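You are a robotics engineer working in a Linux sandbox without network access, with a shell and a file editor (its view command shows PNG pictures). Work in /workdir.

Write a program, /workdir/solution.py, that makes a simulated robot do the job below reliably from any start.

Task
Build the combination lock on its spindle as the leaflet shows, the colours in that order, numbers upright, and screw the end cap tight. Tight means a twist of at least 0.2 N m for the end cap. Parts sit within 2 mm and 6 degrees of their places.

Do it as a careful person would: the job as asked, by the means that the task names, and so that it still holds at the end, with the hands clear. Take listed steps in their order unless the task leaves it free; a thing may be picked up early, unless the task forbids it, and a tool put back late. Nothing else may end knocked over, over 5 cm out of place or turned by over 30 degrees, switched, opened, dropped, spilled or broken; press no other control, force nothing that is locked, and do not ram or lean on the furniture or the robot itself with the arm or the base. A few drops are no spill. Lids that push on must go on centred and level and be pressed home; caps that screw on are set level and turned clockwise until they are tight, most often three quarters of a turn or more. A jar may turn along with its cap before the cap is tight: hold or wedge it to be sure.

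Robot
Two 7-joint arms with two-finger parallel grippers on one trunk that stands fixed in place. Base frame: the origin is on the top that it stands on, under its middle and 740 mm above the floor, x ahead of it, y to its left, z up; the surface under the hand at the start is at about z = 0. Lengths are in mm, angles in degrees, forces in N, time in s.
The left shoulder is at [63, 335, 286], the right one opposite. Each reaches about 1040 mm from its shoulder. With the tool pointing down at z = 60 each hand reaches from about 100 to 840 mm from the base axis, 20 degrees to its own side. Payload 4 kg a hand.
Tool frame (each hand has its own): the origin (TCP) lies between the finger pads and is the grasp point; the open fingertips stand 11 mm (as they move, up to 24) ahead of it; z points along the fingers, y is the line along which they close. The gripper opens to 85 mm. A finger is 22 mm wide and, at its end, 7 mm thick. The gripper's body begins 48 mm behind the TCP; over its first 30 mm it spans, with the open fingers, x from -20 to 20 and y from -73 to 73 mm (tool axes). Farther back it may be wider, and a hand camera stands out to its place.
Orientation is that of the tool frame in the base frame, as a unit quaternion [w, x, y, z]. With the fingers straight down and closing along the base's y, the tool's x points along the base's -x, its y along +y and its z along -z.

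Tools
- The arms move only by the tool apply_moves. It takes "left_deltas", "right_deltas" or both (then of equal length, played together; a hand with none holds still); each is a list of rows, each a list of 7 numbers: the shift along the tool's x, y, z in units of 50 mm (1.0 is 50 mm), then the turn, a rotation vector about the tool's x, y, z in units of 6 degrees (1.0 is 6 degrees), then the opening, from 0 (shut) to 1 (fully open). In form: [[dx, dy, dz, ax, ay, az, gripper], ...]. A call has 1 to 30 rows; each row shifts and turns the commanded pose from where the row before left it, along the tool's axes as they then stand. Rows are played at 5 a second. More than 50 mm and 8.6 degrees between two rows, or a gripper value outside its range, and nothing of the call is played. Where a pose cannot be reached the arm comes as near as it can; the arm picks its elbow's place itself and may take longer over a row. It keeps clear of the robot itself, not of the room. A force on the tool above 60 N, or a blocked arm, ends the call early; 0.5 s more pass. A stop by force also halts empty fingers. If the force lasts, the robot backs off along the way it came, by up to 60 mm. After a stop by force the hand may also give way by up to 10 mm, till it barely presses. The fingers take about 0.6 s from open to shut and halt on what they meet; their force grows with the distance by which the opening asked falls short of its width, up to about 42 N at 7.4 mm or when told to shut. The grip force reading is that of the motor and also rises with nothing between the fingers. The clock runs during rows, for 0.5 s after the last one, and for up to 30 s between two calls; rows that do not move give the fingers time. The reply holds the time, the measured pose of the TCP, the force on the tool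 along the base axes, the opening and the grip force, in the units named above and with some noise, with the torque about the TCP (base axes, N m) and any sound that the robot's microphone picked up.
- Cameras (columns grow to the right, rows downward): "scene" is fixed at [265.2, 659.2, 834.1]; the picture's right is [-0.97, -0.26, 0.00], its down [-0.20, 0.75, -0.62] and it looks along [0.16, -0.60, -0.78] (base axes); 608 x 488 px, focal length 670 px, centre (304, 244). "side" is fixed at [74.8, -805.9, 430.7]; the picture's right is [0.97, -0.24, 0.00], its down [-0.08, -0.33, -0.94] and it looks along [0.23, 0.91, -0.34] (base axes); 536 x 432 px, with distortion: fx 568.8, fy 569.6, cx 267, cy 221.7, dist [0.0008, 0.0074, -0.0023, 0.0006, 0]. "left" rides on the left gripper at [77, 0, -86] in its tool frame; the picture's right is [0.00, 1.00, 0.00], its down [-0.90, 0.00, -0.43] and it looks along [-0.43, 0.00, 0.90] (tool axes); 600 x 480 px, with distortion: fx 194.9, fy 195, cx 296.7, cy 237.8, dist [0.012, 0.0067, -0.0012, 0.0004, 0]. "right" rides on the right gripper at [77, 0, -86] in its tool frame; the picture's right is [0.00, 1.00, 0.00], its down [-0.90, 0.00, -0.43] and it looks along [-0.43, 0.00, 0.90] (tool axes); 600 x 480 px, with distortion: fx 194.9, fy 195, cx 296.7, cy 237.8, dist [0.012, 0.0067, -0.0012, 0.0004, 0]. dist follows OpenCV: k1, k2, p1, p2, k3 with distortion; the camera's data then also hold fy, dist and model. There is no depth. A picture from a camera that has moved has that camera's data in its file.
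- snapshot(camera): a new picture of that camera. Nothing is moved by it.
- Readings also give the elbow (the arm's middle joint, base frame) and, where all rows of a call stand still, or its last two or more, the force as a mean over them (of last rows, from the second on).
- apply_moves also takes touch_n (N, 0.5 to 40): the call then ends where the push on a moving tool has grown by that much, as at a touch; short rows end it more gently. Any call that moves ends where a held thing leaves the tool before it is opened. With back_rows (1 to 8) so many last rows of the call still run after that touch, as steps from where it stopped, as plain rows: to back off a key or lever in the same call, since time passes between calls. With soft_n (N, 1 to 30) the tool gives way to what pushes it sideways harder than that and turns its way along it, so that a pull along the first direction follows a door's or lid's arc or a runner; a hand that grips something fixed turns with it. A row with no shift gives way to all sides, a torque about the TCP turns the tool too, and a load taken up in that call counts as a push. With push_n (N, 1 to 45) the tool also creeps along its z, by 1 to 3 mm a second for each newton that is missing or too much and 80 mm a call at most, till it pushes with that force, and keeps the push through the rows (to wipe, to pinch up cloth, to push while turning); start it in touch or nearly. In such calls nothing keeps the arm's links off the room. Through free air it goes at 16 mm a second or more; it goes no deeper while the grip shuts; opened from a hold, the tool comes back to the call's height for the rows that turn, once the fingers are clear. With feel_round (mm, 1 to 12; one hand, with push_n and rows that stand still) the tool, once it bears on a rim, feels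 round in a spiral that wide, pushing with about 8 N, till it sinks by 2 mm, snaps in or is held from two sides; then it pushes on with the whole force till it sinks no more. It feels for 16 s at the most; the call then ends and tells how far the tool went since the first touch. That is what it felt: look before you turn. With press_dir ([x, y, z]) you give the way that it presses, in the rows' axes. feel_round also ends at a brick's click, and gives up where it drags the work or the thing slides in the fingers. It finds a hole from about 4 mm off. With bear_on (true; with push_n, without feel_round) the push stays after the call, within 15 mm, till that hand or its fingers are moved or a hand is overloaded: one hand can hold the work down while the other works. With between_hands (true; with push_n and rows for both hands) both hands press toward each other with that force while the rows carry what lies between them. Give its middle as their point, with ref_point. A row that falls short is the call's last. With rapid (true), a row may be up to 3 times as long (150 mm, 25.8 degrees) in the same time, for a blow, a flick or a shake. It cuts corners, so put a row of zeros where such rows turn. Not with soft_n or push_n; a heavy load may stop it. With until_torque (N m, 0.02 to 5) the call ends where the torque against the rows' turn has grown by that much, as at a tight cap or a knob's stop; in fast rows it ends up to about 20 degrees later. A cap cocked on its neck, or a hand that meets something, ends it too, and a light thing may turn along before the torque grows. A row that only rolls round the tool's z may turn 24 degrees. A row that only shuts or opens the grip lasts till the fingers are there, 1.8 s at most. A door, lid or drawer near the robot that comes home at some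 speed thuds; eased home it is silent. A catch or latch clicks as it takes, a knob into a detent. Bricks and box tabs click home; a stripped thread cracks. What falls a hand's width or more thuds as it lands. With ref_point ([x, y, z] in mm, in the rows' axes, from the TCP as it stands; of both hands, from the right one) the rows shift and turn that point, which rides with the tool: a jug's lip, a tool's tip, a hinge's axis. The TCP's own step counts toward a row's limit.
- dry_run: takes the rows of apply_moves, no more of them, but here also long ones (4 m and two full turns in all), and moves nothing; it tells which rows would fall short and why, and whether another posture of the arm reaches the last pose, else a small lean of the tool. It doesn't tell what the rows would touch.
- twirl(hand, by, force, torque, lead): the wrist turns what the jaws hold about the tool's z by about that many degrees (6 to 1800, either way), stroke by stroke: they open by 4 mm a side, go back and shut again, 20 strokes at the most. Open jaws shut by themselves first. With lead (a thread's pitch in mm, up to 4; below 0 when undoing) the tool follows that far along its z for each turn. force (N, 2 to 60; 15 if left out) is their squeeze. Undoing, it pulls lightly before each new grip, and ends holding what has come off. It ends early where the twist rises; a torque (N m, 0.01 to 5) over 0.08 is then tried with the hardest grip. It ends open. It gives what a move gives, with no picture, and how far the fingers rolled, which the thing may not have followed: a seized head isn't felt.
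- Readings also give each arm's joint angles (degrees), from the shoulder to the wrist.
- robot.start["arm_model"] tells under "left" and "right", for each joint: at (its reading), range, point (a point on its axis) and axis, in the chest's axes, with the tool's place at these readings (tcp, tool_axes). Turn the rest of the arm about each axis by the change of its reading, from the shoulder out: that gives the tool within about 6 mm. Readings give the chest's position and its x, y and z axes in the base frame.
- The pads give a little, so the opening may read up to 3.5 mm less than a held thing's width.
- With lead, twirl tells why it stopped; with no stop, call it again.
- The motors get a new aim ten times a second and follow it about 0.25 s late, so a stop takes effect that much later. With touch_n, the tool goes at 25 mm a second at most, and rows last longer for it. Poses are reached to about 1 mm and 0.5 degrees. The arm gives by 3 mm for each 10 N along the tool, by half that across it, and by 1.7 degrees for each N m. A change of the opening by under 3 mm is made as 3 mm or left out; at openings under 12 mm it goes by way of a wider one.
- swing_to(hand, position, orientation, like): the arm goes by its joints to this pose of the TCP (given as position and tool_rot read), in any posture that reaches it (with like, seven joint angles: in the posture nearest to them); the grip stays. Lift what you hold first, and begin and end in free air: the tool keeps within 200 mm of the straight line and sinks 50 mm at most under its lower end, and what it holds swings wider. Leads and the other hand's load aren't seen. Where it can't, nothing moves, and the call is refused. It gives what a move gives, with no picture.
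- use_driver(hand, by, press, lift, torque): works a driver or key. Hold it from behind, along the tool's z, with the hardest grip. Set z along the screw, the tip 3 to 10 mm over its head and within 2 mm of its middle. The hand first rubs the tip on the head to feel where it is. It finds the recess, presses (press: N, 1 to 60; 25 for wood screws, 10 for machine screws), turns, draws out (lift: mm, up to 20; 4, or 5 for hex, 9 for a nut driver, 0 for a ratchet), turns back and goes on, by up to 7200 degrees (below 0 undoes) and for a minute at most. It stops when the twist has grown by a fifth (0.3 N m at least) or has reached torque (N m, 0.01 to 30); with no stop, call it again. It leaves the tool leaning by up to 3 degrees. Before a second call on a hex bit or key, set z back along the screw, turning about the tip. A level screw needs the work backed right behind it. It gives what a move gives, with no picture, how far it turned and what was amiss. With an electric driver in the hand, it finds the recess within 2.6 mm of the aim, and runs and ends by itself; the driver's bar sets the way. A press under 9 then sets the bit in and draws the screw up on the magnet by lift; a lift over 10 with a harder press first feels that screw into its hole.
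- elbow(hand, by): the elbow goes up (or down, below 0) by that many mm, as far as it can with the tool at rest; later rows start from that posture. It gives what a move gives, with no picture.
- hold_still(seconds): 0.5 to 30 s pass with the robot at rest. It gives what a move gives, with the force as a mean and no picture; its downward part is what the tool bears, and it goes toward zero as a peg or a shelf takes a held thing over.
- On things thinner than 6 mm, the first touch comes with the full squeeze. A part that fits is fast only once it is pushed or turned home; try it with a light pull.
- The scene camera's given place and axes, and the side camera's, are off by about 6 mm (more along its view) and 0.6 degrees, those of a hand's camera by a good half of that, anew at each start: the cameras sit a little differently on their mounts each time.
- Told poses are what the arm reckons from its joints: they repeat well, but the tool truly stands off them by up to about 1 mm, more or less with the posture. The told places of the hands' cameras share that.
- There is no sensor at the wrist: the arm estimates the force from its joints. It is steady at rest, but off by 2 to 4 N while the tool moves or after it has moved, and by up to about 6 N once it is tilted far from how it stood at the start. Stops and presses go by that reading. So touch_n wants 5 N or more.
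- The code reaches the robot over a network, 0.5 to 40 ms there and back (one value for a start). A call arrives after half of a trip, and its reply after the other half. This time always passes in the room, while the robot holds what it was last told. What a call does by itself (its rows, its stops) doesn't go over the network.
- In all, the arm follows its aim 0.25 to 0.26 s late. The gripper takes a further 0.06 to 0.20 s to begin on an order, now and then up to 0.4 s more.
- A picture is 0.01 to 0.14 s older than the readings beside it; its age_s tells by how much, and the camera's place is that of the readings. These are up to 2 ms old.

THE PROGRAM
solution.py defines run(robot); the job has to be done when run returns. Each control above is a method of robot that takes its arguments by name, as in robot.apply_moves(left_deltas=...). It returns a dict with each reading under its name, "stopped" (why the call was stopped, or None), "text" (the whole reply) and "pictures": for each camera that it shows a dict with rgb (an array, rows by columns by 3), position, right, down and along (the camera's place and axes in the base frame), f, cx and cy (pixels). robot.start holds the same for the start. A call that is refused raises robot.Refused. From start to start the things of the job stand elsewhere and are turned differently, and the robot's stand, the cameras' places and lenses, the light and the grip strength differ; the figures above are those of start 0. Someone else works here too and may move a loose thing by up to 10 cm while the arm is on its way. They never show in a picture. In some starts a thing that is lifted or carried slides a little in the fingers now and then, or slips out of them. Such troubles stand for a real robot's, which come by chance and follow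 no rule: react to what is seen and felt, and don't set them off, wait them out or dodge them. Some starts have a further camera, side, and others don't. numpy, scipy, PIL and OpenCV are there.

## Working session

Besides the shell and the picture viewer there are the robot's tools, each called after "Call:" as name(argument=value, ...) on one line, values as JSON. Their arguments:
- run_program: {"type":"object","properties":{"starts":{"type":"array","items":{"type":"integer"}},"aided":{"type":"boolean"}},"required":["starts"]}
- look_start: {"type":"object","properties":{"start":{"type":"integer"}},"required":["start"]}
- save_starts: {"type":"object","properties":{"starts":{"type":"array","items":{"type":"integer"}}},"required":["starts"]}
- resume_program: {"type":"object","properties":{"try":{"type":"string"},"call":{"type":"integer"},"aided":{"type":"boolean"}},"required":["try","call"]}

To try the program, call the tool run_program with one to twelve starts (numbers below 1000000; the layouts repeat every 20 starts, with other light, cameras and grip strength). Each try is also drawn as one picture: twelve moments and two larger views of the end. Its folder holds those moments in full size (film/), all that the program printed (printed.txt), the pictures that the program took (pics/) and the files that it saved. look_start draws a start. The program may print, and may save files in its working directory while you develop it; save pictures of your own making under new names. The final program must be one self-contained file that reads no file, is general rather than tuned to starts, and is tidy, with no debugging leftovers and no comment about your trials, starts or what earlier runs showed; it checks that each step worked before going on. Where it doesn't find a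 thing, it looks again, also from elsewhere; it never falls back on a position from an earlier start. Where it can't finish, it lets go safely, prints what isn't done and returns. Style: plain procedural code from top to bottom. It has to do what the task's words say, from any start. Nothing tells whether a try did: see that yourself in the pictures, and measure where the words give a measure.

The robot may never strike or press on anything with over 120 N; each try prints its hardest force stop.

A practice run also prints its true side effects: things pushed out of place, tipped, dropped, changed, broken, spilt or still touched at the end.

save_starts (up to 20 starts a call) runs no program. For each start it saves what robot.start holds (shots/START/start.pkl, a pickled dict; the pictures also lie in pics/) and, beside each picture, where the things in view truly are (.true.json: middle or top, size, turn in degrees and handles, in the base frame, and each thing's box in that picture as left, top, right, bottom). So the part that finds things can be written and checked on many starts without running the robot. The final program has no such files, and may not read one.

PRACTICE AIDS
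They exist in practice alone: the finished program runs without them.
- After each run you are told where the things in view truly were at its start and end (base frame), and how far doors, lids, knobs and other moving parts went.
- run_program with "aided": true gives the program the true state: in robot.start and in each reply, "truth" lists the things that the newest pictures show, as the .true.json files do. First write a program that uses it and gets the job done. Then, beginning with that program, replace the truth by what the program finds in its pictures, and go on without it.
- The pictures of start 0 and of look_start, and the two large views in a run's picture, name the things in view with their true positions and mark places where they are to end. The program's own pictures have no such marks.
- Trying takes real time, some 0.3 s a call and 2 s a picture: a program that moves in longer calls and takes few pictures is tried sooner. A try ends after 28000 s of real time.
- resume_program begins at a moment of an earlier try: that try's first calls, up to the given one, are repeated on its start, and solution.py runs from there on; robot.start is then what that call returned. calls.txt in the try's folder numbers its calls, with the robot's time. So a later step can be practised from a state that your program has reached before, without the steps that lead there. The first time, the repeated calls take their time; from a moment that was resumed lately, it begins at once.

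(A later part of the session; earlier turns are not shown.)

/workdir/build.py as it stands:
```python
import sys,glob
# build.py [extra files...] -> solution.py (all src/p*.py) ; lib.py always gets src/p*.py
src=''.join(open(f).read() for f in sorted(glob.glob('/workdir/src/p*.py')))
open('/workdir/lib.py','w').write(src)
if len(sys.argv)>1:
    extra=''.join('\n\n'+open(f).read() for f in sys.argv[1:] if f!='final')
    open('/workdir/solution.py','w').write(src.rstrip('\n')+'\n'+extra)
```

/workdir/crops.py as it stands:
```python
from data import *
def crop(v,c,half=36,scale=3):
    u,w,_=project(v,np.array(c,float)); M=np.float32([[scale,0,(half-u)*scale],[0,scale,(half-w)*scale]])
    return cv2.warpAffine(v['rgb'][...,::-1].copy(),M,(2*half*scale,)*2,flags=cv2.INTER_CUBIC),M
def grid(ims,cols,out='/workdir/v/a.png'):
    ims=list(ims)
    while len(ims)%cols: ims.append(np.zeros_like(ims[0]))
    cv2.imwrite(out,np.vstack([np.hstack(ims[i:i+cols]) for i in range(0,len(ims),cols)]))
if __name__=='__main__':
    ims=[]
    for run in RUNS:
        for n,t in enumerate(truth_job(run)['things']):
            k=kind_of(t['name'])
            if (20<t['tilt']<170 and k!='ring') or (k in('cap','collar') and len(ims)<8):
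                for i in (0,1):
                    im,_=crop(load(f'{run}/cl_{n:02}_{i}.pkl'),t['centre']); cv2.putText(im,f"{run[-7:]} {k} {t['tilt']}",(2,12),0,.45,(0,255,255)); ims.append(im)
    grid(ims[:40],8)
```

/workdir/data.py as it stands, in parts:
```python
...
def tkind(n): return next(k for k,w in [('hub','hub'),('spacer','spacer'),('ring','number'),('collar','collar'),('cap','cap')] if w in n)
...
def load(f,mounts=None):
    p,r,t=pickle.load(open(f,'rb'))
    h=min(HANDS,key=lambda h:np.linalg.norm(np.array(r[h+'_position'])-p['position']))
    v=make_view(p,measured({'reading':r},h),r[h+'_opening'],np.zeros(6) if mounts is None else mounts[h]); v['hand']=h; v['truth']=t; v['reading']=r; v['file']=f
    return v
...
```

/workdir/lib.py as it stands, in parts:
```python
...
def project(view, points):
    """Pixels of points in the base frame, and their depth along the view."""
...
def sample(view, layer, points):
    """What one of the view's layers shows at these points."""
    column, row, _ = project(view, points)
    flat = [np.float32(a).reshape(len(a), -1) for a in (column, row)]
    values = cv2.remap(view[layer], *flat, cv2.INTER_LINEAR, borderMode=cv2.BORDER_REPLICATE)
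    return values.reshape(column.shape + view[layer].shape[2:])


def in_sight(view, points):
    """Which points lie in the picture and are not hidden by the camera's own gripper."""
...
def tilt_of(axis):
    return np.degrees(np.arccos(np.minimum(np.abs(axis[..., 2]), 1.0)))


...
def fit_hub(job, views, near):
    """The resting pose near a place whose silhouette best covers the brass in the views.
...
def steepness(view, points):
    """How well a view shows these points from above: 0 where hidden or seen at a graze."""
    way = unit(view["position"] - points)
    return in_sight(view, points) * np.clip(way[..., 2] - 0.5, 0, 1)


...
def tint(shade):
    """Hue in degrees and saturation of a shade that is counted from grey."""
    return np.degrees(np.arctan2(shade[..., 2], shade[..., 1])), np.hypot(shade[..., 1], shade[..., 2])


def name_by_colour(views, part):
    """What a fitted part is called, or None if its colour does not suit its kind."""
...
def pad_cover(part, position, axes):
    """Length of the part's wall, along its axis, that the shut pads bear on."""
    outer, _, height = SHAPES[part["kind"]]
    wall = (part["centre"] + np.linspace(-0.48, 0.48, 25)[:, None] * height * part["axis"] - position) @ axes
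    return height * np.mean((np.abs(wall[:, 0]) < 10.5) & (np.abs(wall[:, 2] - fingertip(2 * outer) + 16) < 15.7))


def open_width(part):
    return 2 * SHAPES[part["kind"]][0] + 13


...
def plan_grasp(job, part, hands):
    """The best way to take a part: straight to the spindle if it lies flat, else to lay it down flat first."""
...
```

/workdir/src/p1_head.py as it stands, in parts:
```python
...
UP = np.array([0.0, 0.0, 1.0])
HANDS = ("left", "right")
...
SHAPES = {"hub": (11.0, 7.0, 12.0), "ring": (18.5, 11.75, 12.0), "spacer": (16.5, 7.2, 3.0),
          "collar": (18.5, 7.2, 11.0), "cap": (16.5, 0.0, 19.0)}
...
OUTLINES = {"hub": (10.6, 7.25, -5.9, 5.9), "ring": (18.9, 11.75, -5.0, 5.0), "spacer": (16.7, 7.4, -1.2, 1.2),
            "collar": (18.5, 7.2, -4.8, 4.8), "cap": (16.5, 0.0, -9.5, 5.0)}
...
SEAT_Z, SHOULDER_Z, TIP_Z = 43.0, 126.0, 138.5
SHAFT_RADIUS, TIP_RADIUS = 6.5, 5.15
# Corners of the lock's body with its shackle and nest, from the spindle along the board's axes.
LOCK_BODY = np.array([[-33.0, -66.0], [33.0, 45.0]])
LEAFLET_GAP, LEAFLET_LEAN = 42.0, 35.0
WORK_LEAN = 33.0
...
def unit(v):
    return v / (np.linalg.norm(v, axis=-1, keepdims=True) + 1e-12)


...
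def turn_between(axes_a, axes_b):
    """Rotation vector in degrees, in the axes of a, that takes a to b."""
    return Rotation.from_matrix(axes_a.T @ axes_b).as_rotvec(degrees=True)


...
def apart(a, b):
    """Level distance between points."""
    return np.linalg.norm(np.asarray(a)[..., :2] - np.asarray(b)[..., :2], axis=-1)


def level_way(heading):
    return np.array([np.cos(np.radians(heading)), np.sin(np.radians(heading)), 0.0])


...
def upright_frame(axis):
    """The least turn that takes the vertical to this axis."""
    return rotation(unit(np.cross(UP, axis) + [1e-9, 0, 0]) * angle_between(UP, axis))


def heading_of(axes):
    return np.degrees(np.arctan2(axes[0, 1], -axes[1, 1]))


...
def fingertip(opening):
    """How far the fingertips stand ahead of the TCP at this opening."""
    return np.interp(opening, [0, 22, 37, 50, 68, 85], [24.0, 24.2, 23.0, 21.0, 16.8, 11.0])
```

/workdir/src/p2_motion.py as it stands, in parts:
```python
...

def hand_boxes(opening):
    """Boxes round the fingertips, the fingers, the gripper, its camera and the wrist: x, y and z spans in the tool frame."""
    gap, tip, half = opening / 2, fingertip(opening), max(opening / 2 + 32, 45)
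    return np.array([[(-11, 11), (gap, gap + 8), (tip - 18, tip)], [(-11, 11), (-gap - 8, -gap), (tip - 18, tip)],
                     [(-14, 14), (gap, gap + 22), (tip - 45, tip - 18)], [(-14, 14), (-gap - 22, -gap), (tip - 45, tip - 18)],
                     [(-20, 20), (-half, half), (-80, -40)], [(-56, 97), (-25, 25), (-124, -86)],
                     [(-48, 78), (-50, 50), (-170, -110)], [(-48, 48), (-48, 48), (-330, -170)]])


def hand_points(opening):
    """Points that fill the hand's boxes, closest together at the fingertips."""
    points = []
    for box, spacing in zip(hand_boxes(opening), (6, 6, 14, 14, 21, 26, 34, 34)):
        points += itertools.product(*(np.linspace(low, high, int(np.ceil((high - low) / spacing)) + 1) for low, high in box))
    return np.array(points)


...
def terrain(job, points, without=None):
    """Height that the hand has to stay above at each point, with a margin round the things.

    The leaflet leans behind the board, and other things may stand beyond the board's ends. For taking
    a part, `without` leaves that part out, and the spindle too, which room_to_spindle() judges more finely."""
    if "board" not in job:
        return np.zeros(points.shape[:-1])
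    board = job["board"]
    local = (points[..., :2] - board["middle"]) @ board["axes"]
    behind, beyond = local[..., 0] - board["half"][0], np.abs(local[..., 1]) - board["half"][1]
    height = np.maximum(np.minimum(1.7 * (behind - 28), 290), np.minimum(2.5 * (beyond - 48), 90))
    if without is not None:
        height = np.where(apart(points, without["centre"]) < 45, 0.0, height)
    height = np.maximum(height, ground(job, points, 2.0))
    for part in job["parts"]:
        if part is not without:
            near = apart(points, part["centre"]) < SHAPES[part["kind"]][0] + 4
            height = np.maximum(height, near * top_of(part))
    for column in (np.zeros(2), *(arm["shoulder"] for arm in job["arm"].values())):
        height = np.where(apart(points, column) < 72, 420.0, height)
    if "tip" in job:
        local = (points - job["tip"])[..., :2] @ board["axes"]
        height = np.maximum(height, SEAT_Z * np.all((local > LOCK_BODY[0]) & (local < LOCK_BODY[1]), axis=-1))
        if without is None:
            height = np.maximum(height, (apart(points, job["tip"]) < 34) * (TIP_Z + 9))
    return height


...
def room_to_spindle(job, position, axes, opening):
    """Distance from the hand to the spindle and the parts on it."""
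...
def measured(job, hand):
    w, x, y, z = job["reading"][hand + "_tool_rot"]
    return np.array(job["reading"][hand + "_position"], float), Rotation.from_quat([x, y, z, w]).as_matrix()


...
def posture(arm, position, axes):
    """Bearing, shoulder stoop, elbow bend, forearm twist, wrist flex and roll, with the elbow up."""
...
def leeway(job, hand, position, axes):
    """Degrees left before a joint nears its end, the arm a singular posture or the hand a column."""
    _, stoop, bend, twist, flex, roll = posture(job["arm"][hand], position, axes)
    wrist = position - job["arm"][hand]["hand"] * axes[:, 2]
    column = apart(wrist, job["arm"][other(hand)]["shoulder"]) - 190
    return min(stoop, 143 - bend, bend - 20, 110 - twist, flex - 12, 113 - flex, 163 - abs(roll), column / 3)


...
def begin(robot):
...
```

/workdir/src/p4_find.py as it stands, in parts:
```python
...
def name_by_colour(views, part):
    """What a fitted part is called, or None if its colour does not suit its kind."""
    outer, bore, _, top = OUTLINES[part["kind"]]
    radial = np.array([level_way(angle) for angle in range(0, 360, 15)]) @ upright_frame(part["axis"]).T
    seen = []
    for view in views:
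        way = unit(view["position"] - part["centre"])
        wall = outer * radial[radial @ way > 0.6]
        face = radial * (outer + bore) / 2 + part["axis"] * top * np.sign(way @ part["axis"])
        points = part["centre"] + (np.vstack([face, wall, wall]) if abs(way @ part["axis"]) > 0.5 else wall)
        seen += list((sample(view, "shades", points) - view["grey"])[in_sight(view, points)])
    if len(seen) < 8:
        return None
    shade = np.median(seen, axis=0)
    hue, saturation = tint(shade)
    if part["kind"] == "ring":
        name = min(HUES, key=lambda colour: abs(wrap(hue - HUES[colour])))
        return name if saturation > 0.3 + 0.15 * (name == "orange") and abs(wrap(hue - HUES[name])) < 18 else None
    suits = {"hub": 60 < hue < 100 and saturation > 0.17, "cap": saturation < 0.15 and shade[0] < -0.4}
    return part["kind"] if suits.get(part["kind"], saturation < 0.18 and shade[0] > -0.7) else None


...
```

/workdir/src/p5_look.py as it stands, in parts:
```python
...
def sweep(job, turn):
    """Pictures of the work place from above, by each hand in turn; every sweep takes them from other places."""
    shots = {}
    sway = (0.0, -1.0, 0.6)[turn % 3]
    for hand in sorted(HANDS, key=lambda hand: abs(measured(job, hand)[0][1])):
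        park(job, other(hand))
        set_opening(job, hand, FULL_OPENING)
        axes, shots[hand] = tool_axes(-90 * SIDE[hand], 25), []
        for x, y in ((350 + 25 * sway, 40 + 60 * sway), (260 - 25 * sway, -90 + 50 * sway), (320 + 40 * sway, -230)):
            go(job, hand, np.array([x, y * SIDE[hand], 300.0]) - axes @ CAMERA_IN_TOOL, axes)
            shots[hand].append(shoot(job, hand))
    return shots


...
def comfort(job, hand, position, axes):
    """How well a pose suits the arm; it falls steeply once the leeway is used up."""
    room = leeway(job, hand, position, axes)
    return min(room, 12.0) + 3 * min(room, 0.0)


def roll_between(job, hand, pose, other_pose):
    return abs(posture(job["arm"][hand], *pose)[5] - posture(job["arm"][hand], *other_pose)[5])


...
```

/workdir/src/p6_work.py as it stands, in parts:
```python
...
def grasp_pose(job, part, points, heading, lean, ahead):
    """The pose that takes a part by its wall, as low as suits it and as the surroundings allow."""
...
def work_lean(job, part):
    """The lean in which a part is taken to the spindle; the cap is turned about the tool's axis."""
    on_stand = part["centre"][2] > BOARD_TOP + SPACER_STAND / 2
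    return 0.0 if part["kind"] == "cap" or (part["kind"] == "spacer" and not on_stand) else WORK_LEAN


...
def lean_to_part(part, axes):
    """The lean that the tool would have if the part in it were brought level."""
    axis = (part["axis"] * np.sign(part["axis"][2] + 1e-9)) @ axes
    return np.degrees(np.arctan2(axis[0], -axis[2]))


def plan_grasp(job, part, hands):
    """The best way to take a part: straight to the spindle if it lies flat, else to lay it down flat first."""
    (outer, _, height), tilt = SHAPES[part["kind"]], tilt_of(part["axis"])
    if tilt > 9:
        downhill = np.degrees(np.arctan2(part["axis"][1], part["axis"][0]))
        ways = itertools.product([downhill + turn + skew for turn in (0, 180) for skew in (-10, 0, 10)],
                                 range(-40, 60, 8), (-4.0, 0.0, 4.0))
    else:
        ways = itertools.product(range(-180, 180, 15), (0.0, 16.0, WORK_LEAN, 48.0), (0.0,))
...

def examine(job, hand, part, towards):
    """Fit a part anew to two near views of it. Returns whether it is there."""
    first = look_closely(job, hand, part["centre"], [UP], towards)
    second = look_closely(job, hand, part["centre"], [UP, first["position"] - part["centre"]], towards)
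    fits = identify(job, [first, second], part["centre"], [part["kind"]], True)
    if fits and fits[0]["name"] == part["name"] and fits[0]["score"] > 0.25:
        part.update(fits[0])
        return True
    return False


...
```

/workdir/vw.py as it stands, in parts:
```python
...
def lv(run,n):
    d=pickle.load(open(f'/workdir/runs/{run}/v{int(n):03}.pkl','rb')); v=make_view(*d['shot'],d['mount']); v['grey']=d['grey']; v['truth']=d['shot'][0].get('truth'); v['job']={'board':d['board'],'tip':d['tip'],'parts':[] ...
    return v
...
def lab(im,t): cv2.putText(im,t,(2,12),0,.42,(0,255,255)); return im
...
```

View /workdir/v/a.png

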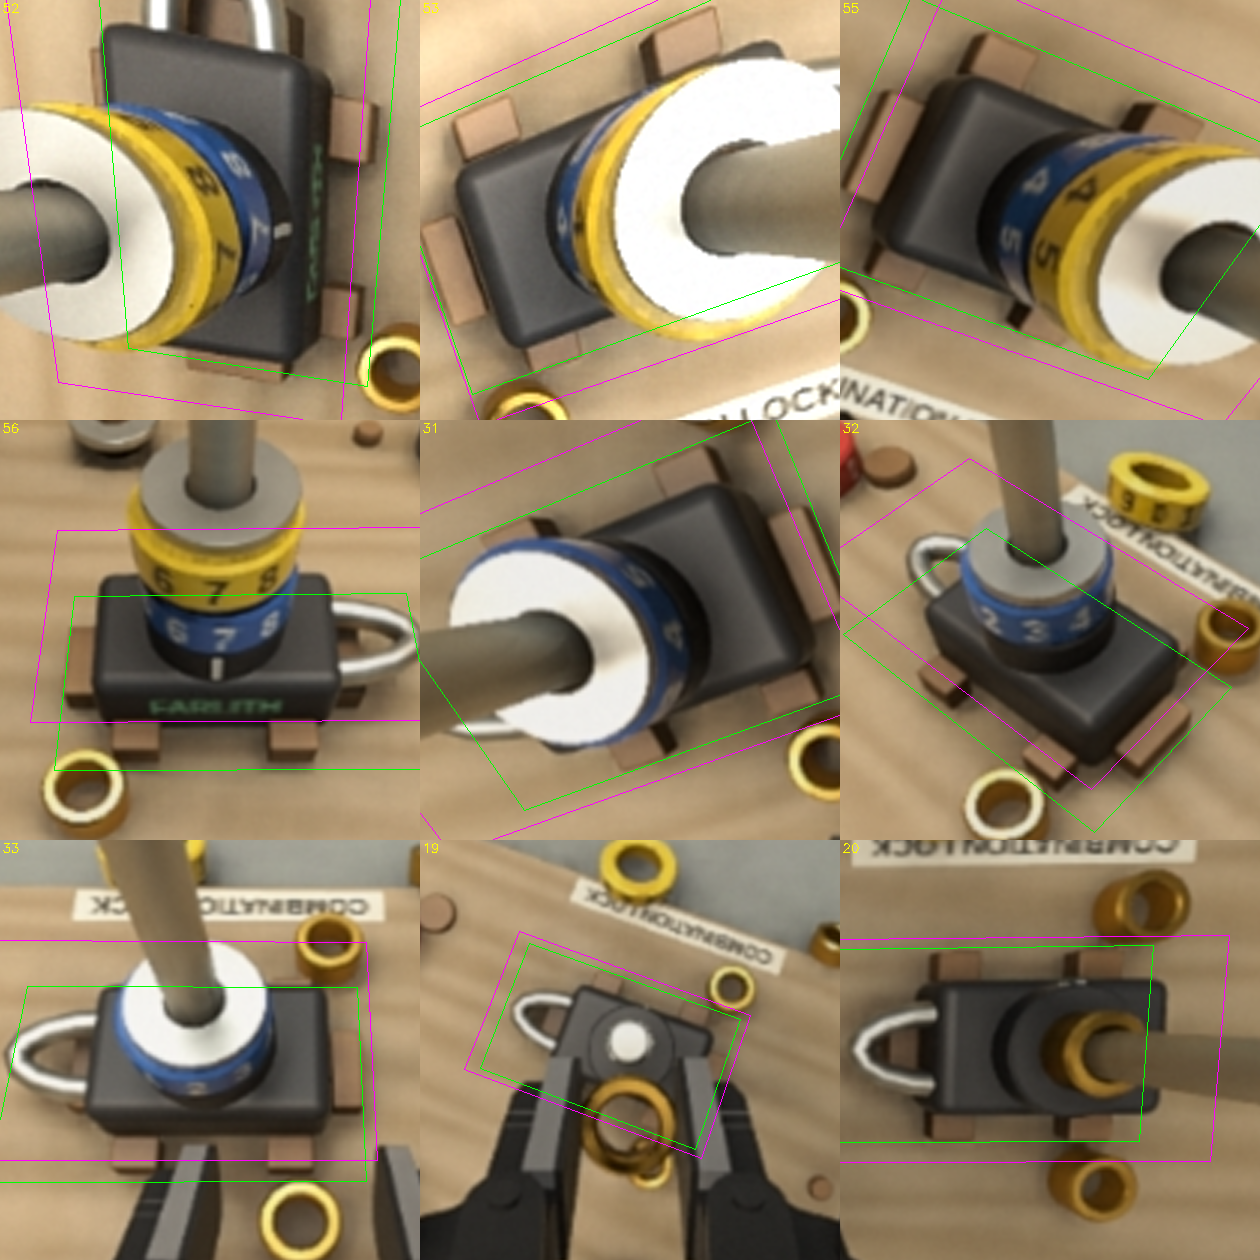

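```bash
cd /workdir; grep -E '^ *[0-9.]+   <blue' runs/013_start28/log.txt | tr '>' '\n' | grep hub
cat > sim.py <<'E'
from vw import *
import json,glob
def layout(i):
    seen={}
    for f in glob.glob(f'/workdir/shots/{i}/pics/*.true.json'):
        for t in json.load(open(f))['things']:
            seen[(t['name'],tuple(t.get('centre',t.get('top',[]))))]=t
    d=pickle.load(open(f'/workdir/shots/{i}/start.pkl','rb'))
    class R: start=d
    job=begin(R)
    sp=[t for t in seen.values() if 'spacer' in t['name']]
    c=np.array([t['centre'] for t in sp]); tip=np.array([np.median(c[:,0])-110,c[:,1].min()-36,TIP_Z])
    job['tip']=tip; job['board']={'middle':tip[:2]+[55,0],'axes':np.eye(2),'half':np.array([131.,312])}
    for t in seen.values():
        k=tkind(t['name'])
        if k not in SHAPES: continue
        c=np.array(t['centre'],float); tilt=t['tilt']; tilt=min(tilt,180-tilt)
        loc=c[:2]-job['board']['middle']; e=np.abs(loc)-job['board']['half']
        way=np.array([np.sign(loc[0]),0,0]) if e[0]>e[1] else np.array([0,np.sign(loc[1]),0])
        ax=UP if tilt<9 else np.cos(np.radians(tilt))*UP+np.sin(np.radians(tilt))*way
        job['parts'].append({'kind':k,'name':t['name'].split()[0] if k=='ring' else k,'centre':c,'axis':ax,'score':.8})
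    return job
def show(job,p):
    t=time.time(); pl=plan_grasp(job,p,HANDS)
    if pl is None: return f"{p['name']:7}{p['centre']} T{tilt_of(p['axis']):.0f} NONE"
    pos,ax=pl['pose']
    return f"{p['name']:7}{p['centre']} T{tilt_of(p['axis']):.0f} s {pl['score']:.0f} {pl['hand']} h{heading_of(ax):.0f} l{np.degrees(np.arcsin(ax[2,0])):.0f} cover {pad_cover(p,pos,ax):.1f} direct {pl['direct']} lee {leeway(job,pl['hand'],pos,ax):.0f} room {room_to_spindle(job,pos,ax,open_width(p)):.0f} ll {pl['level lean']:.0f} t {time.time()-t:.1f}"
if __name__=='__main__':
    np.set_printoptions(precision=0,suppress=True)
    for i in map(int,sys.argv[1:]) if sys.argv[1:] else range(20):
        job=layout(i); print('layout',i,job['tip'])
        for p in job['parts']:
            s=show(job,p)
            if 'direct True' not in s or float(s.split(' s ')[1].split()[0])<35: print('   ',s)
E
python3 sim.py
```

```text
 <hub [155.   74.2  11.7] tilt 45 s 0.81
 <hub [  89.  -206.8    6. ] tilt 0 s 0.80
 <hub [154.  -54.8  11.7] tilt 45 s 0.78
 <hub [209.  -46.8  15. ] tilt 0 s 0.61
 <hub [ 282.  -105.8   15. ] tilt 0 s 0.48
 <hub [  89.  -206.8    6. ] tilt 0 s 0.80
 <hub [191.  -96.8  15. ] tilt 0 s 0.52
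 <hub [ 282.  -105.8   15. ] tilt 0 s 0.51
layout 0 [285.  19. 138.]
    hub    [333.  -7.  15.] T0 s 28 right h-180 l48 cover 5.8 direct False lee 5 room 31 ll 48 t 0.2
    yellow [ 313. -286.   15.] T0 s 33 right h120 l16 cover 5.8 direct False lee 8 room 228 ll 16 t 0.2
    red    [201. 151.  12.] T21 s 42 left h-0 l-24 cover 11.5 direct False lee 13 room 74 ll -45 t 0.5
    hub    [308. 293.  15.] T0 s 33 right h105 l33 cover 6.7 direct True lee 17 room 113 ll 33 t 0.2
    green  [196.  32.  11.] T18 s 42 right h180 l8 cover 11.5 direct False lee 19 room 9 ll 26 t 0.5
layout 1 [235.  19. 138.]
    hub    [290. 300.  15.] T0 s 33 right h105 l33 cover 6.7 direct True lee 16 room 128 ll 33 t 0.2
    yellow [ 157. -270.   14.] T35 s 26 right h10 l-40 cover 9.1 direct False lee 11 room 214 ll -75 t 0.5
    hub    [221. 356.   6.] T0 s 30 right h120 l33 cover 6.7 direct True lee 25 room 170 ll 33 t 0.2
layout 2 [285. -81. 138.]
    hub    [204. -63.  12.] T43 s 41 left h180 l0 cover 7.7 direct False lee 18 room 22 ll 43 t 0.5
    blue   [ 278. -380.   15.] T0 s 26 right h90 l16 cover 5.8 direct False lee 1 room 225 ll 16 t 0.2
    hub    [484. 160.  11.] T90 s 26 left h180 l-8 cover 11.0 direct False lee 10 room 212 ll 82 t 0.5
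    orange [ 198. -287.   11.] T18 s 39 right h-0 l-32 cover 9.1 direct False lee 11 room 144 ll -50 t 0.5
layout 3 [235. -31. 138.]
    blue   [175.   0.  15.] T0 s 16 left h150 l0 cover 7.7 direct False lee 10 room 5 ll 0 t 0.2
    yellow [ 310. -306.   15.] T0 s 31 right h120 l16 cover 5.8 direct False lee 6 room 207 ll 16 t 0.2
    green  [ 149. -293.   11.] T20 s 32 right h-0 l-40 cover 11.5 direct False lee 8 room 199 ll -60 t 0.4
layout 4 [235. -80. 138.]
    yellow [ 251. -346.   15.] T0 s 30 left h-120 l33 cover 6.7 direct True lee 27 room 121 ll 33 t 0.2
    red    [ 152. -118.   12.] T21 s 37 left h180 l8 cover 12.0 direct False lee 20 room 13 ll 29 t 0.5
layout 5 [235. -31. 138.]
    hub    [153.  -7.  11.] T48 s -24 left h10 l0 cover 6.2 direct False lee 10 room 1 ll -48 t 0.5
layout 6 [ 285. -130.  138.]
    blue   [223. -95.  15.] T0 s 37 left h150 l0 cover 7.7 direct False lee 22 room 9 ll 0 t 0.2
    red    [ 202. -226.   12.] T22 s 38 right h-0 l-32 cover 7.2 direct False lee 13 room 39 ll -54 t 0.5
    hub    [ 226. -152.   15.] T0 s 18 left h0 l33 cover 6.7 direct True lee -4 room 33 ll 33 t 0.2
    green  [ 198. -379.   11.] T18 s 40 right h-0 l-32 cover 9.1 direct False lee 11 room 186 ll -50 t 0.5
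    orange [ 228. -306.   15.] T0 s 34 left h-120 l33 cover 6.7 direct True lee 23 room 39 ll 33 t 0.2
layout 7 [ 285. -130.  138.]
    blue   [ 233. -348.   15.] T0 s 30 left h-120 l33 cover 6.7 direct True lee 26 room 69 ll 33 t 0.2
    hub    [199. 106.  11.] T90 s 42 left h-0 l-40 cover 8.2 direct False lee 29 room 179 ll 50 t 0.5
    orange [ 225. -408.   15.] T0 s 25 left h-135 l33 cover 6.7 direct True lee 25 room 135 ll 33 t 0.2
layout 8 [ 235. -131.  138.]
    hub    [ 281. -105.   15.] T0 s -15 right h-30 l33 cover 0.0 direct True lee 18 room 19 ll 33 t 0.2
    yellow [ 150. -159.   12.] T20 s 34 left h170 l-40 cover 7.2 direct False lee 16 room 66 ll -20 t 0.5
    hub    [152. -54.  11.] T40 s 42 left h180 l16 cover 10.6 direct False lee 26 room 21 ll 56 t 0.5
    hub    [153.  75.  11.] T41 s 41 right h180 l16 cover 10.1 direct False lee 28 room 150 ll 57 t 0.5
    green  [ 188. -349.   15.] T0 s 31 left h-120 l33 cover 6.7 direct True lee 20 room 68 ll 33 t 0.2
    orange [ 248. -324.   15.] T0 s 32 left h-120 l33 cover 6.7 direct True lee 26 room 58 ll 33 t 0.2
    cap    [ 427. -145.   16.] T28 s 41 right h170 l0 cover 15.2 direct False lee 17 room 84 ll -28 t 0.5
layout 9 [235.  20. 138.]
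    blue   [169.  -5.  15.] T0 s 3 right h-180 l0 cover 7.7 direct False lee 9 room 4 ll 0 t 0.2
    yellow [ 158. -241.   15.] T33 s 29 right h-0 l-40 cover 9.6 direct False lee 12 room 198 ll -73 t 0.5
    hub    [282. 285.  15.] T0 s 34 right h105 l33 cover 6.7 direct True lee 14 room 112 ll 33 t 0.2
    collar [423.   4.  13.] T31 s 35 left h0 l32 cover 7.5 direct False lee 15 room 47 ll 63 t 0.5
    cap    [429. 218.  15.] T25 s 42 left h0 l0 cover 7.6 direct False lee 14 room 199 ll 25 t 0.5
layout 10 [235. -31. 138.]
    hub    [268.  32.  15.] T0 s 42 left h60 l0 cover 7.7 direct False lee 12 room 9 ll 0 t 0.2
    blue   [ 152. -200.   12.] T23 s 34 right h-0 l-40 cover 8.2 direct False lee 13 room 106 ll -63 t 0.5
    green  [ 298. -321.   15.] T0 s 29 right h105 l16 cover 5.8 direct False lee 4 room 223 ll 16 t 0.2
    hub    [187. -34.  15.] T0 s -14 left h15 l33 cover 0.0 direct True lee 16 room 168 ll 33 t 0.2
layout 11 [285. -30. 138.]
    hub    [197.  54.  10.] T90 s 42 left h-0 l-32 cover 10.1 direct False lee 30 room 27 ll 58 t 0.5
    blue   [ 199. -231.   11.] T19 s 40 right h-0 l-32 cover 11.5 direct False lee 13 room 139 ll -51 t 0.5
    yellow [ 292. -326.   15.] T0 s 28 right h105 l16 cover 5.8 direct False lee 3 room 219 ll 16 t 0.2
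    red    [202. 119.  12.] T23 s 42 left h-0 l-24 cover 12.0 direct False lee 17 room 90 ll -47 t 0.5
layout 12 [285.  19. 138.]
    hub    [231. -10.  15.] T0 s -14 left h30 l33 cover 0.0 direct True lee 15 room 41 ll 33 t 0.2
    red    [230.  55.  15.] T0 s 18 right h0 l16 cover 5.8 direct False lee 15 room 6 ll 16 t 0.2
    hub    [274. 322.  15.] T0 s 31 right h105 l33 cover 6.7 direct True lee 15 room 136 ll 33 t 0.2
    orange [ 201. -141.   12.] T22 s 42 right h-0 l-24 cover 9.1 direct False lee 13 room 102 ll -46 t 0.5
layout 13 [285. -80. 138.]
    yellow [ 234. -375.   15.] T0 s 28 left h-120 l33 cover 6.7 direct True lee 28 room 134 ll 33 t 0.2
    red    [ 200. -117.   12.] T20 s 36 left h180 l8 cover 12.0 direct False lee 28 room 14 ll 28 t 0.5
    hub    [304. -23.  15.] T0 s -14 right h165 l33 cover 0.0 direct True lee 13 room 11 ll 33 t 0.2
layout 14 [ 285. -130.  138.]
    yellow [ 198. -263.   11.] T19 s 40 right h-0 l-32 cover 9.6 direct False lee 12 room 72 ll -51 t 0.5
    hub    [ 195. -107.    6.] T0 s 37 left h-180 l0 cover 7.7 direct False lee 22 room 28 ll 0 t 0.2
    green  [ 283. -390.   15.] T0 s 28 right h90 l16 cover 5.8 direct False lee 3 room 186 ll 16 t 0.2
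layout 15 [285. -31. 138.]
    red    [205. -72.  13.] T26 s 41 right h-170 l8 cover 7.7 direct False lee 12 room 11 ll 34 t 0.4
    orange [ 201. -213.   12.] T21 s 39 right h-0 l-32 cover 7.2 direct False lee 13 room 121 ll -53 t 0.5
layout 16 [ 285. -130.  138.]
    hub    [ 239. -199.   15.] T0 s 27 left h-165 l0 cover 7.7 direct False lee 11 room 11 ll 0 t 0.2
    green  [ 202. -121.   12.] T22 s 36 left h180 l0 cover 7.2 direct False lee 20 room 24 ll 22 t 0.5
    orange [ 205. -380.   13.] T26 s 36 right h-0 l-32 cover 9.6 direct False lee 12 room 187 ll -58 t 0.5
    cap    [ 342. -119.   19.] T0 s 33 right h165 l33 cover 13.7 direct False lee 3 room 28 ll 33 t 0.2
layout 17 [ 285. -130.  138.]
    yellow [ 207. -375.   14.] T32 s 33 right h-0 l-32 cover 9.1 direct False lee 12 room 182 ll -64 t 0.5
    hub    [477. 134.  11.] T47 s 33 left h-170 l8 cover 6.7 direct False lee 11 room 242 ll -39 t 0.5
    red    [ 301. -379.   15.] T0 s 30 right h105 l16 cover 5.8 direct False lee 5 room 173 ll 16 t 0.2
    green  [196. -20.  11.] T17 s 42 right h180 l16 cover 9.6 direct False lee 17 room 54 ll 33 t 0.5
layout 18 [235.  70. 138.]
    yellow [ 156. -163.   13.] T28 s 35 right h10 l-32 cover 7.7 direct False lee 13 room 159 ll -60 t 0.5
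    hub    [146. 340.   6.] T0 s -43 left h-180 l48 cover 5.8 direct False lee -17 room 214 ll 48 t 0.2
    red    [173.  45.  15.] T0 s 25 right h-30 l48 cover 5.8 direct False lee 0 room 31 ll 48 t 0.2
    hub    [242. 344.  15.] T0 s 30 right h120 l33 cover 6.7 direct True lee 26 room 124 ll 33 t 0.2
    collar [424. 254.  13.] T27 s 42 left h0 l0 cover 7.9 direct False lee 12 room 185 ll 27 t 0.4
layout 19 [285. -31. 138.]
    green  [ 225. -314.   15.] T0 s 33 left h-120 l33 cover 6.7 direct True lee 23 room 125 ll 33 t 0.2
```

```bash
cd /workdir; cat > an21.py <<'E'
from vw import *
run=sys.argv[1]
ims=[]
for n in sys.argv[2:]:
    v=lv(run,n); tip=np.array([234.9,-131.1,139.]) if v['job']['tip'] is None else v['job']['tip']
    im,A=crop(v,np.append(tip[:2],30),70,3)
    ax=np.eye(3); ax[:2,:2]=v['job']['board']['axes']
    def P(p):
        u,w,_=project(v,np.append(tip[:2],0)+ax@np.array(p,float)); return int(round(u*3+A[0,2])),int(round(w*3+A[1,2]))
    for (hx,y0,y1,z),c in (((20,-31,31,35),(0,255,0)),((29,-27,27,17),(255,0,255)),((11,-60,41,26),(255,255,0))):
        cs=[(-hx,y0),(hx,y0),(hx,y1),(-hx,y1)]
        for i in range(4): cv2.line(im,P((*cs[i],z)),P((*cs[(i+1)%4],z)),c,1)
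    ims.append(lab(im,str(n)))
grid(ims,3)
E
python3 an21.py 013_start28 52 55 56 31 32 33
cat > an22.py <<'E'
from vw import *
vs=[lv('013_start28',n) for n in range(10,16)]
job=vs[0]['job']
for c in ([153.98,-54.81,15],[157.98,73.19,15]):
    c=np.array(c); w=[v for v in vs if steepness(v,c)>0]
    f=fit_hub(job,w,c); print([v['n'] for v in w],f,name_by_colour(w,f))
    outer,bore,_,top=OUTLINES['hub']; part=f
    radial = np.array([level_way(angle) for angle in range(0, 360, 15)]) @ upright_frame(part["axis"]).T
    for view in w:
        way = unit(view["position"] - part["centre"])
        wall = outer * radial[radial @ way > 0.6]
        face = radial * (outer + bore) / 2 + part["axis"] * top * np.sign(way @ part["axis"])
        points = part["centre"] + (np.vstack([face, wall, wall]) if abs(way @ part["axis"]) > 0.5 else wall)
        s=(sample(view, "shades", points) - view["grey"])[in_sight(view, points)]; print(len(s),way@part['axis'],tint(np.median(s,axis=0)))
E
python3 an22.py
```

```text
[10] {'kind': 'hub', 'centre': array([151.98, -55.81,  11.67]), 'axis': array([-0.71,  0.  ,  0.71]), 'merit': np.float64(0.7240604162216187), 'score': np.float32(0.8403547)} None
7 0.2421704008906623 (np.float64(73.51796013102458), np.float64(1.0733499170766787))
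[13] {'kind': 'hub', 'centre': array([154.98,  74.19,  11.67]), 'axis': array([-0.71,  0.  ,  0.71]), 'merit': np.float64(0.7271817922592163), 'score': np.float32(0.8381709)} None
7 0.237408419361279 (np.float64(74.32948233518528), np.float64(1.1091878702194815))
```

View /workdir/v/a.png

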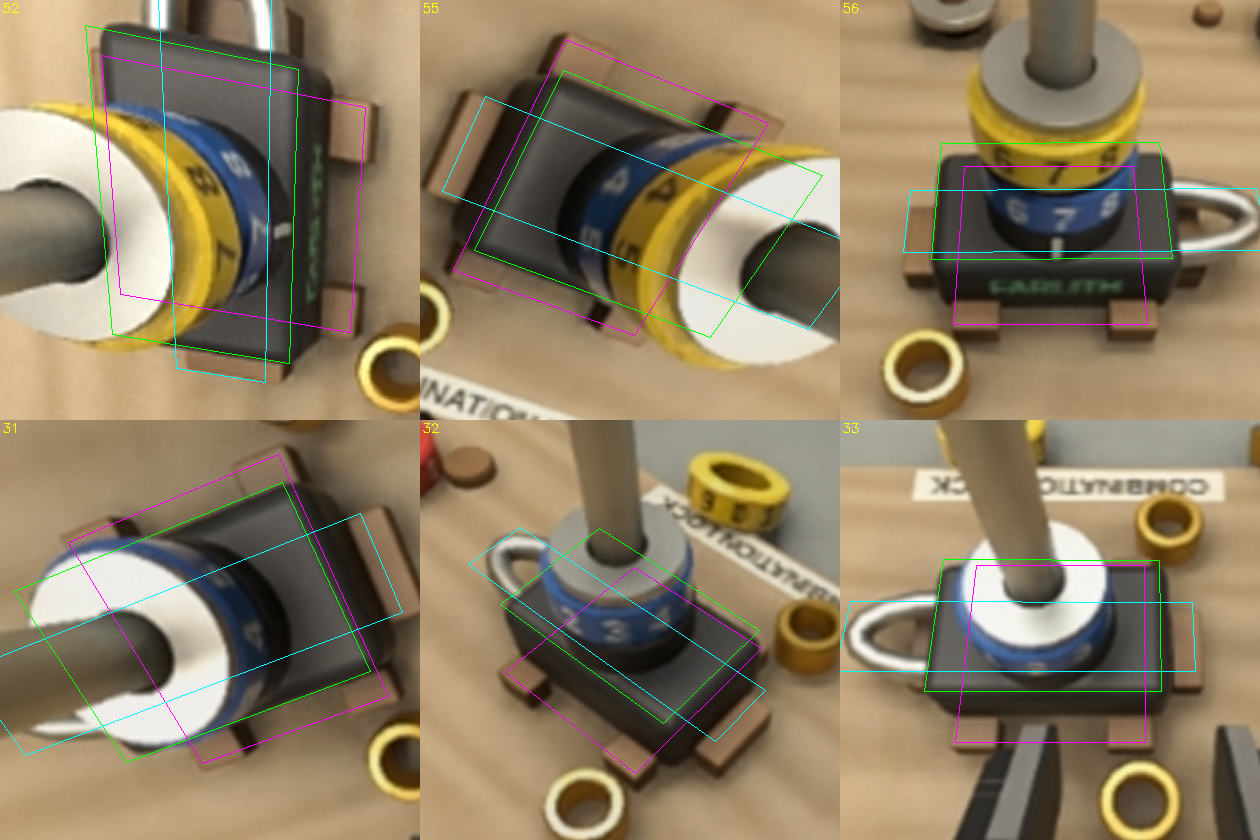

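```bash
cd /workdir; python3 - <<'E'
import re
def sub(f,a,b,n=1):
    s=open(f).read(); assert s.count(a)>=1,(f,a); open(f,'w').write(s.replace(a,b) if n==0 else s.replace(a,b,n))
sub('src/p1_head.py','''# Corners of the lock's body with its shackle and nest, from the spindle along the board's axes.
LOCK_BODY = np.array([[-33.0, -66.0], [33.0, 45.0]])
''','''# The lock's body, its nest and its shackle: corners from the spindle along the board's axes, and top.
LOCK_BOXES = (((-23, -35), (23, 35), SEAT_Z), ((-32, -30), (32, 30), 19.0), ((-14, -63), (14, 44), 29.0))
''')
sub('src/p2_motion.py','''        height = np.maximum(height, SEAT_Z * np.all((local > LOCK_BODY[0]) & (local < LOCK_BODY[1]), axis=-1))
''','''        for low, high, top in LOCK_BOXES:
            height = np.maximum(height, top * np.all((local > low) & (local < high), axis=-1))
''')
sub('src/p4_find.py','if len(seen) < 8:','if len(seen) < 5:')
sub('src/p5_look.py','''        for x, y in ((350 + 25 * sway, 40 + 60 * sway), (260 - 25 * sway, -90 + 50 * sway), (320 + 40 * sway, -230)):
''','''        for x, y in ((300 - 20 * sway, 170 + 30 * sway), (350 + 25 * sway, 40 + 45 * sway),
                     (260 - 25 * sway, -90 + 45 * sway), (320 + 40 * sway, -230)):
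''')
s=open('src/p6_work.py').read()
a=s.index('def plan_grasp'); b=s.index('def examine')
s=s[:a]+'''def ways_to_grasp(part):
    """Headings, leans and offsets along the pads: the usual ones first, then those for tight places."""
    if tilt_of(part["axis"]) > 9:
        downhill = np.degrees(np.arctan2(part["axis"][1], part["axis"][0]))
        return [itertools.product([downhill + turn + skew for turn in (0, 180) for skew in skews], leans, aheads)
                for skews, leans, aheads in (((-10, 0, 10), range(-40, 60, 8), (-4, 0, 4)),
                                             ((-25, -17, -5, 5, 17, 25), range(-48, 64, 6), (-7, -3, 3, 7)))]
    return [itertools.product(range(-180, 180, 15), (0.0, 16.0, WORK_LEAN), (0,)),
            itertools.product(range(-175, 180, 10), (-40, -28, -18, -9, 0, 9, 18, 25, WORK_LEAN, 42, 52), (-5, 0, 5))]


def plan_grasp(job, part, hands):
    """The best way to take a part: straight to the spindle if it lies flat, else to lay it down flat first.

    Returns None if there is no room for any."""
    (outer, _, height), tilt = SHAPES[part["kind"]], tilt_of(part["axis"])
    points = np.vstack([hand_points(open_width(part)), hand_points(2 * outer)])
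    failed = [plan for plan in job["failed"] if apart(plan["place"], part["centre"]) < 15]
    plans = []
    for ways in ways_to_grasp(part):
        for heading, lean, ahead in ways:
            pose = grasp_pose(job, part, points, heading, lean, ahead)
            share = min(pad_cover(part, *pose) / min(height - 0.5, 7.0), 1.0)
            room = room_to_spindle(job, *pose, open_width(part))
            if share < 0.45 or room < 3:
                continue
            direct = tilt <= 9 and lean == work_lean(job, part) and ahead == 0
            level_lean = lean_to_part(part, pose[1])
            if tilt > 70:
                level_lean = (level_lean + 90) % 180 - 90
            score = 30 * share + 14 * direct - 10 * abs(part["axis"] @ pose[1][:, 1]) - abs(ahead) / 3
            score -= 4 * max(0.0, 9 - room) + max(0.0, abs(level_lean - 8) - 55) / 2
            for hand in hands:
                ease = min(comfort(job, hand, pose[0] + UP * rise, pose[1]) for rise in (0, 60))
                reach = apart(pose[0], job["arm"][hand]["shoulder"])
                tried = sum(4 + 12 * (np.linalg.norm(turn_between(plan["pose"][1], pose[1])) < 25)
                            for plan in failed if plan["hand"] == hand)
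                plans.append({"score": score + ease - max(0.0, reach - 400) / 12 - tried, "hand": hand, "pose": pose,
                              "place": part["centre"], "direct": direct, "level lean": level_lean})
        if any(plan["score"] > 28 for plan in plans):
            break
    now = {hand: measured(job, hand) for hand in hands}
    return max(plans, default=None,
               key=lambda plan: plan["score"] - roll_between(job, plan["hand"], plan["pose"], now[plan["hand"]]) / 90)


'''+s[b:]
open('src/p6_work.py','w').write(s)
E
python3 build.py; sed -i 's/<35: print/<28 or "NONE" in s: print/; s/if .direct True. not in s or float/if "NONE" in s or float/' sim.py; python3 sim.py | grep -v '^layout'; nproc
```

```text
    yellow [ 157. -270.   14.] T35 s 26 right h10 l-40 cover 9.1 direct False lee 11 room 214 ll -75 t 1.3
    hub    [153.  -7.  11.] T48 NONE
    hub    [187. -34.  15.] T0 s -2 left h35 l52 cover 5.8 direct False lee -7 room 26 ll 52 t 1.1
    hub    [146. 340.   6.] T0 s -43 left h175 l52 cover 5.8 direct False lee -17 room 205 ll 52 t 1.2
2
```

```bash
cd /workdir; cat > an23.py <<'E'
from vw import *
ims=[]
for run,n in (('013_start28',10),('013_start28',13),('013_start28',16),('013_start28',17)):
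    v=lv(run,n); im=cv2.resize(v['rgb'][...,::-1].copy(),None,fx=1.3,fy=1.3)
    for c0 in ((0,0),(63,335),(63,-335)):
      for r,z,c in ((72,0,(0,255,0)),(50,60,(255,0,255)),(30,150,(255,255,0)),(50,150,(0,255,255))):
        pts=np.array([np.append(c0,z)+r*level_way(a) for a in range(0,360,6)])
        u,w,d=project(v,pts)
        for a,b,e in zip(u,w,d):
            if e>20: cv2.circle(im,(int(a*1.3),int(b*1.3)),1,c,-1)
    ims.append(lab(im,str(n)))
grid(ims,2)
E
python3 an23.py
```

```text
(no output)
```

View /workdir/v/a.png

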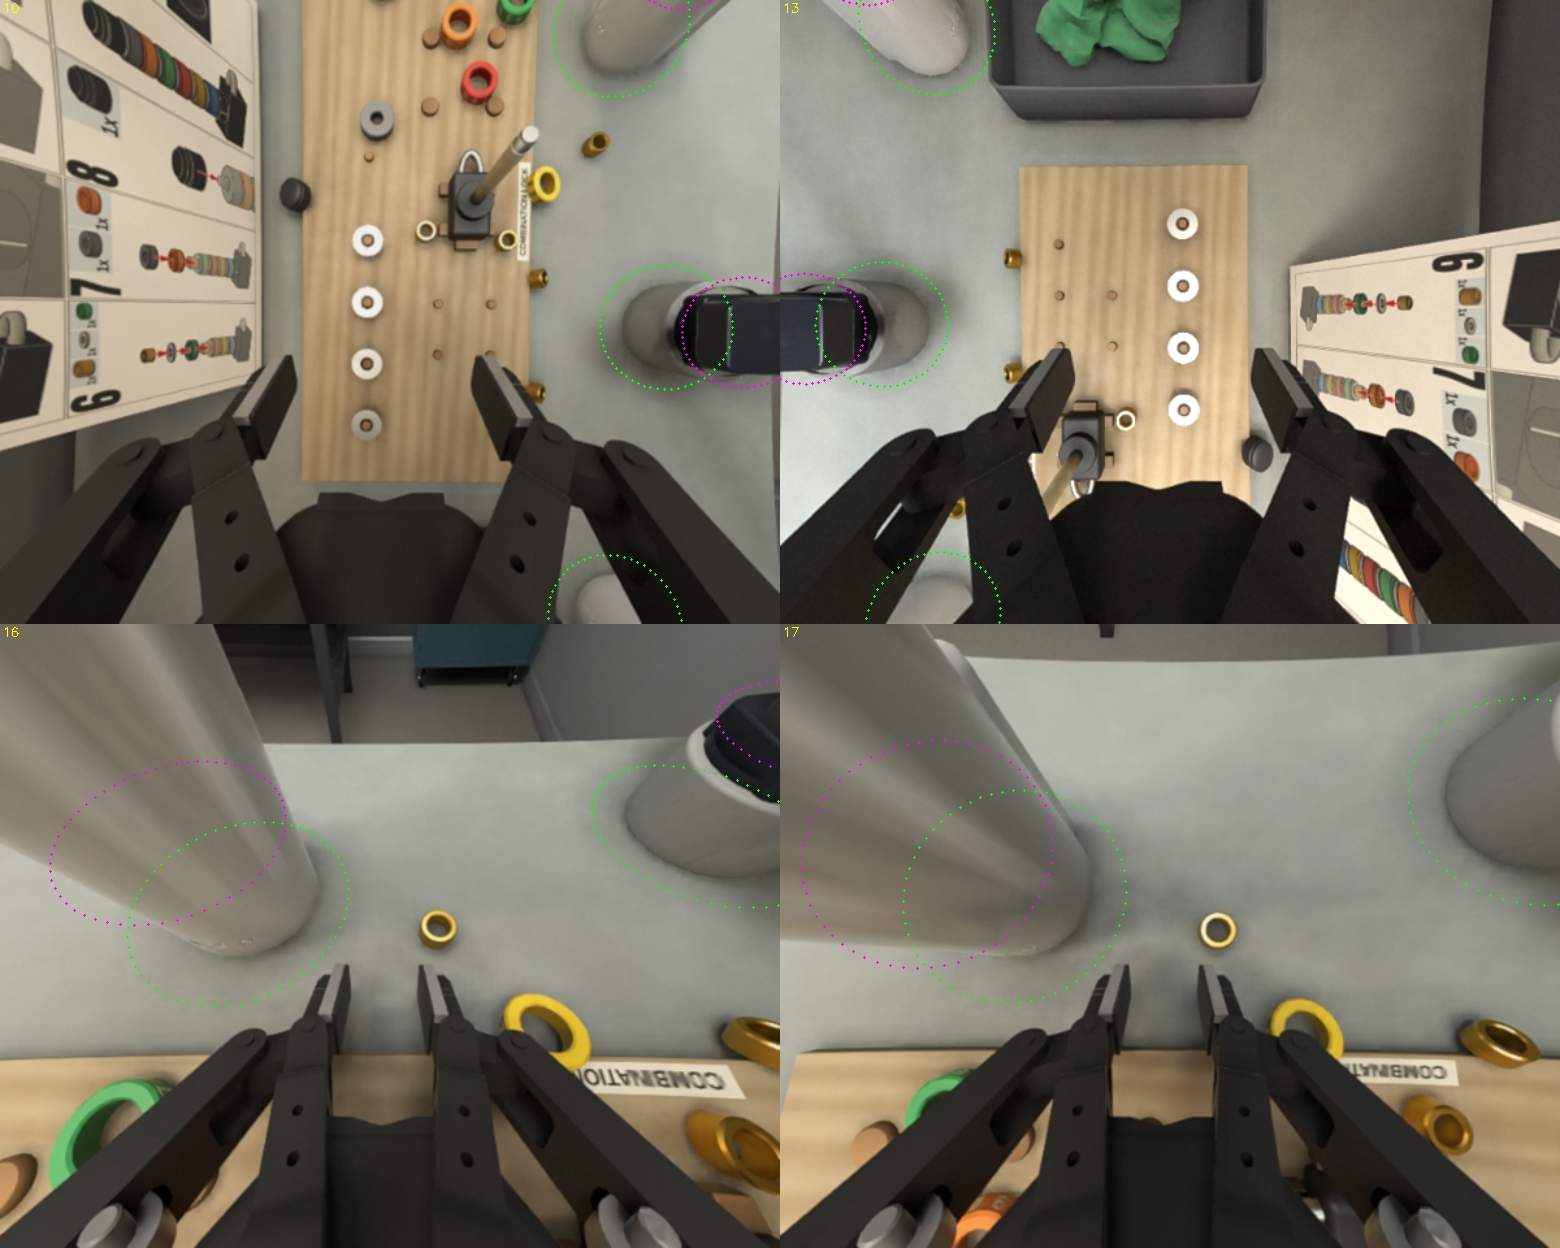

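```bash
cd /workdir; python3 - <<'E'
def sub(f,a,b,n=1):
    s=open(f).read(); assert s.count(a)>=1,(f,a); open(f,'w').write(s.replace(a,b) if n==0 else s.replace(a,b,n))
s=open('src/p2_motion.py').read()
a=s.index('def hand_boxes'); b=s.index('def hand_points')
s=s[:a]+'''def hand_boxes(opening):
    """Boxes round the fingertips, fingers, gripper, camera and wrist: x, y and z spans in the tool frame."""
    gap, tip, half = opening / 2, fingertip(opening), max(opening / 2 + 32, 45)
    return np.array([[(-11, 11), (gap, gap + 8), (tip - 18, tip)], [(-11, 11), (-gap - 8, -gap), (tip - 18, tip)],
                     [(-14, 14), (gap, gap + 22), (tip - 45, tip - 18)],
                     [(-14, 14), (-gap - 22, -gap), (tip - 45, tip - 18)],
                     [(-20, 20), (-half, half), (-80, -40)], [(-56, 97), (-25, 25), (-124, -86)],
                     [(-36, 36), (-38, 38), (-170, -80)], [(35, 78), (-50, 50), (-170, -130)],
                     [(-48, 48), (-48, 48), (-330, -170)]])


'''+s[b:]
open('src/p2_motion.py','w').write(s)
sub('src/p2_motion.py','(6, 6, 14, 14, 21, 26, 34, 34)','(6, 6, 14, 14, 21, 26, 30, 34, 34)')
sub('src/p2_motion.py','column) < 72','column) < 61')
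E
python3 build.py; python3 sim.py 5 10 18 | grep -v '^layout'
cat > an24.py <<'E'
from sim import *
np.set_printoptions(precision=0,suppress=True)
job=layout(18); p=[p for p in job['parts'] if p['centre'][0]==146][0]
pts=np.vstack([hand_points(open_width(p)),hand_points(22)])
for h in range(-180,180,30):
  for l in (-40,-20,0,16,33,48):
    pose=grasp_pose(job,p,pts,h,l,0)
    if pad_cover(p,*pose)>3: print(h,l,[(hd,round(leeway(job,hd,*pose)),np.array(posture(job['arm'][hd],*pose))) for hd in HANDS])
print(job['arm'])
E
python3 an24.py
```

```text
-180 48 [('left', -17, array([  2.,  51., 129.,   2.,  48., 180.])), ('right', -20, array([ 64.,  94.,   0.,  44., 106., 111.]))]
0 -40 [('left', 7, array([  2.,  45., 136.,   2.,  39.,   0.])), ('right', -9, array([ 66.,  87.,  11.,  37.,  99., -67.]))]
0 -20 [('left', -10, array([  3.,  34., 153.,   5.,  12.,   2.])), ('right', 2, array([ 74.,  71.,  37.,  20.,  78., -69.]))]
{'left': {'shoulder': array([ 60., 330., 286.]), 'upper': np.float64(420.74943850229914), 'fore': np.float64(314.4091919775884), 'hand': np.float64(309.500032310176)}, 'right': {'shoulder': array([  60., -330.,  286.]), 'upper': np.float64(420.72882002544105), 'fore': np.float64(314.4486285548086), 'hand': np.float64(309.50014539576557)}}
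```

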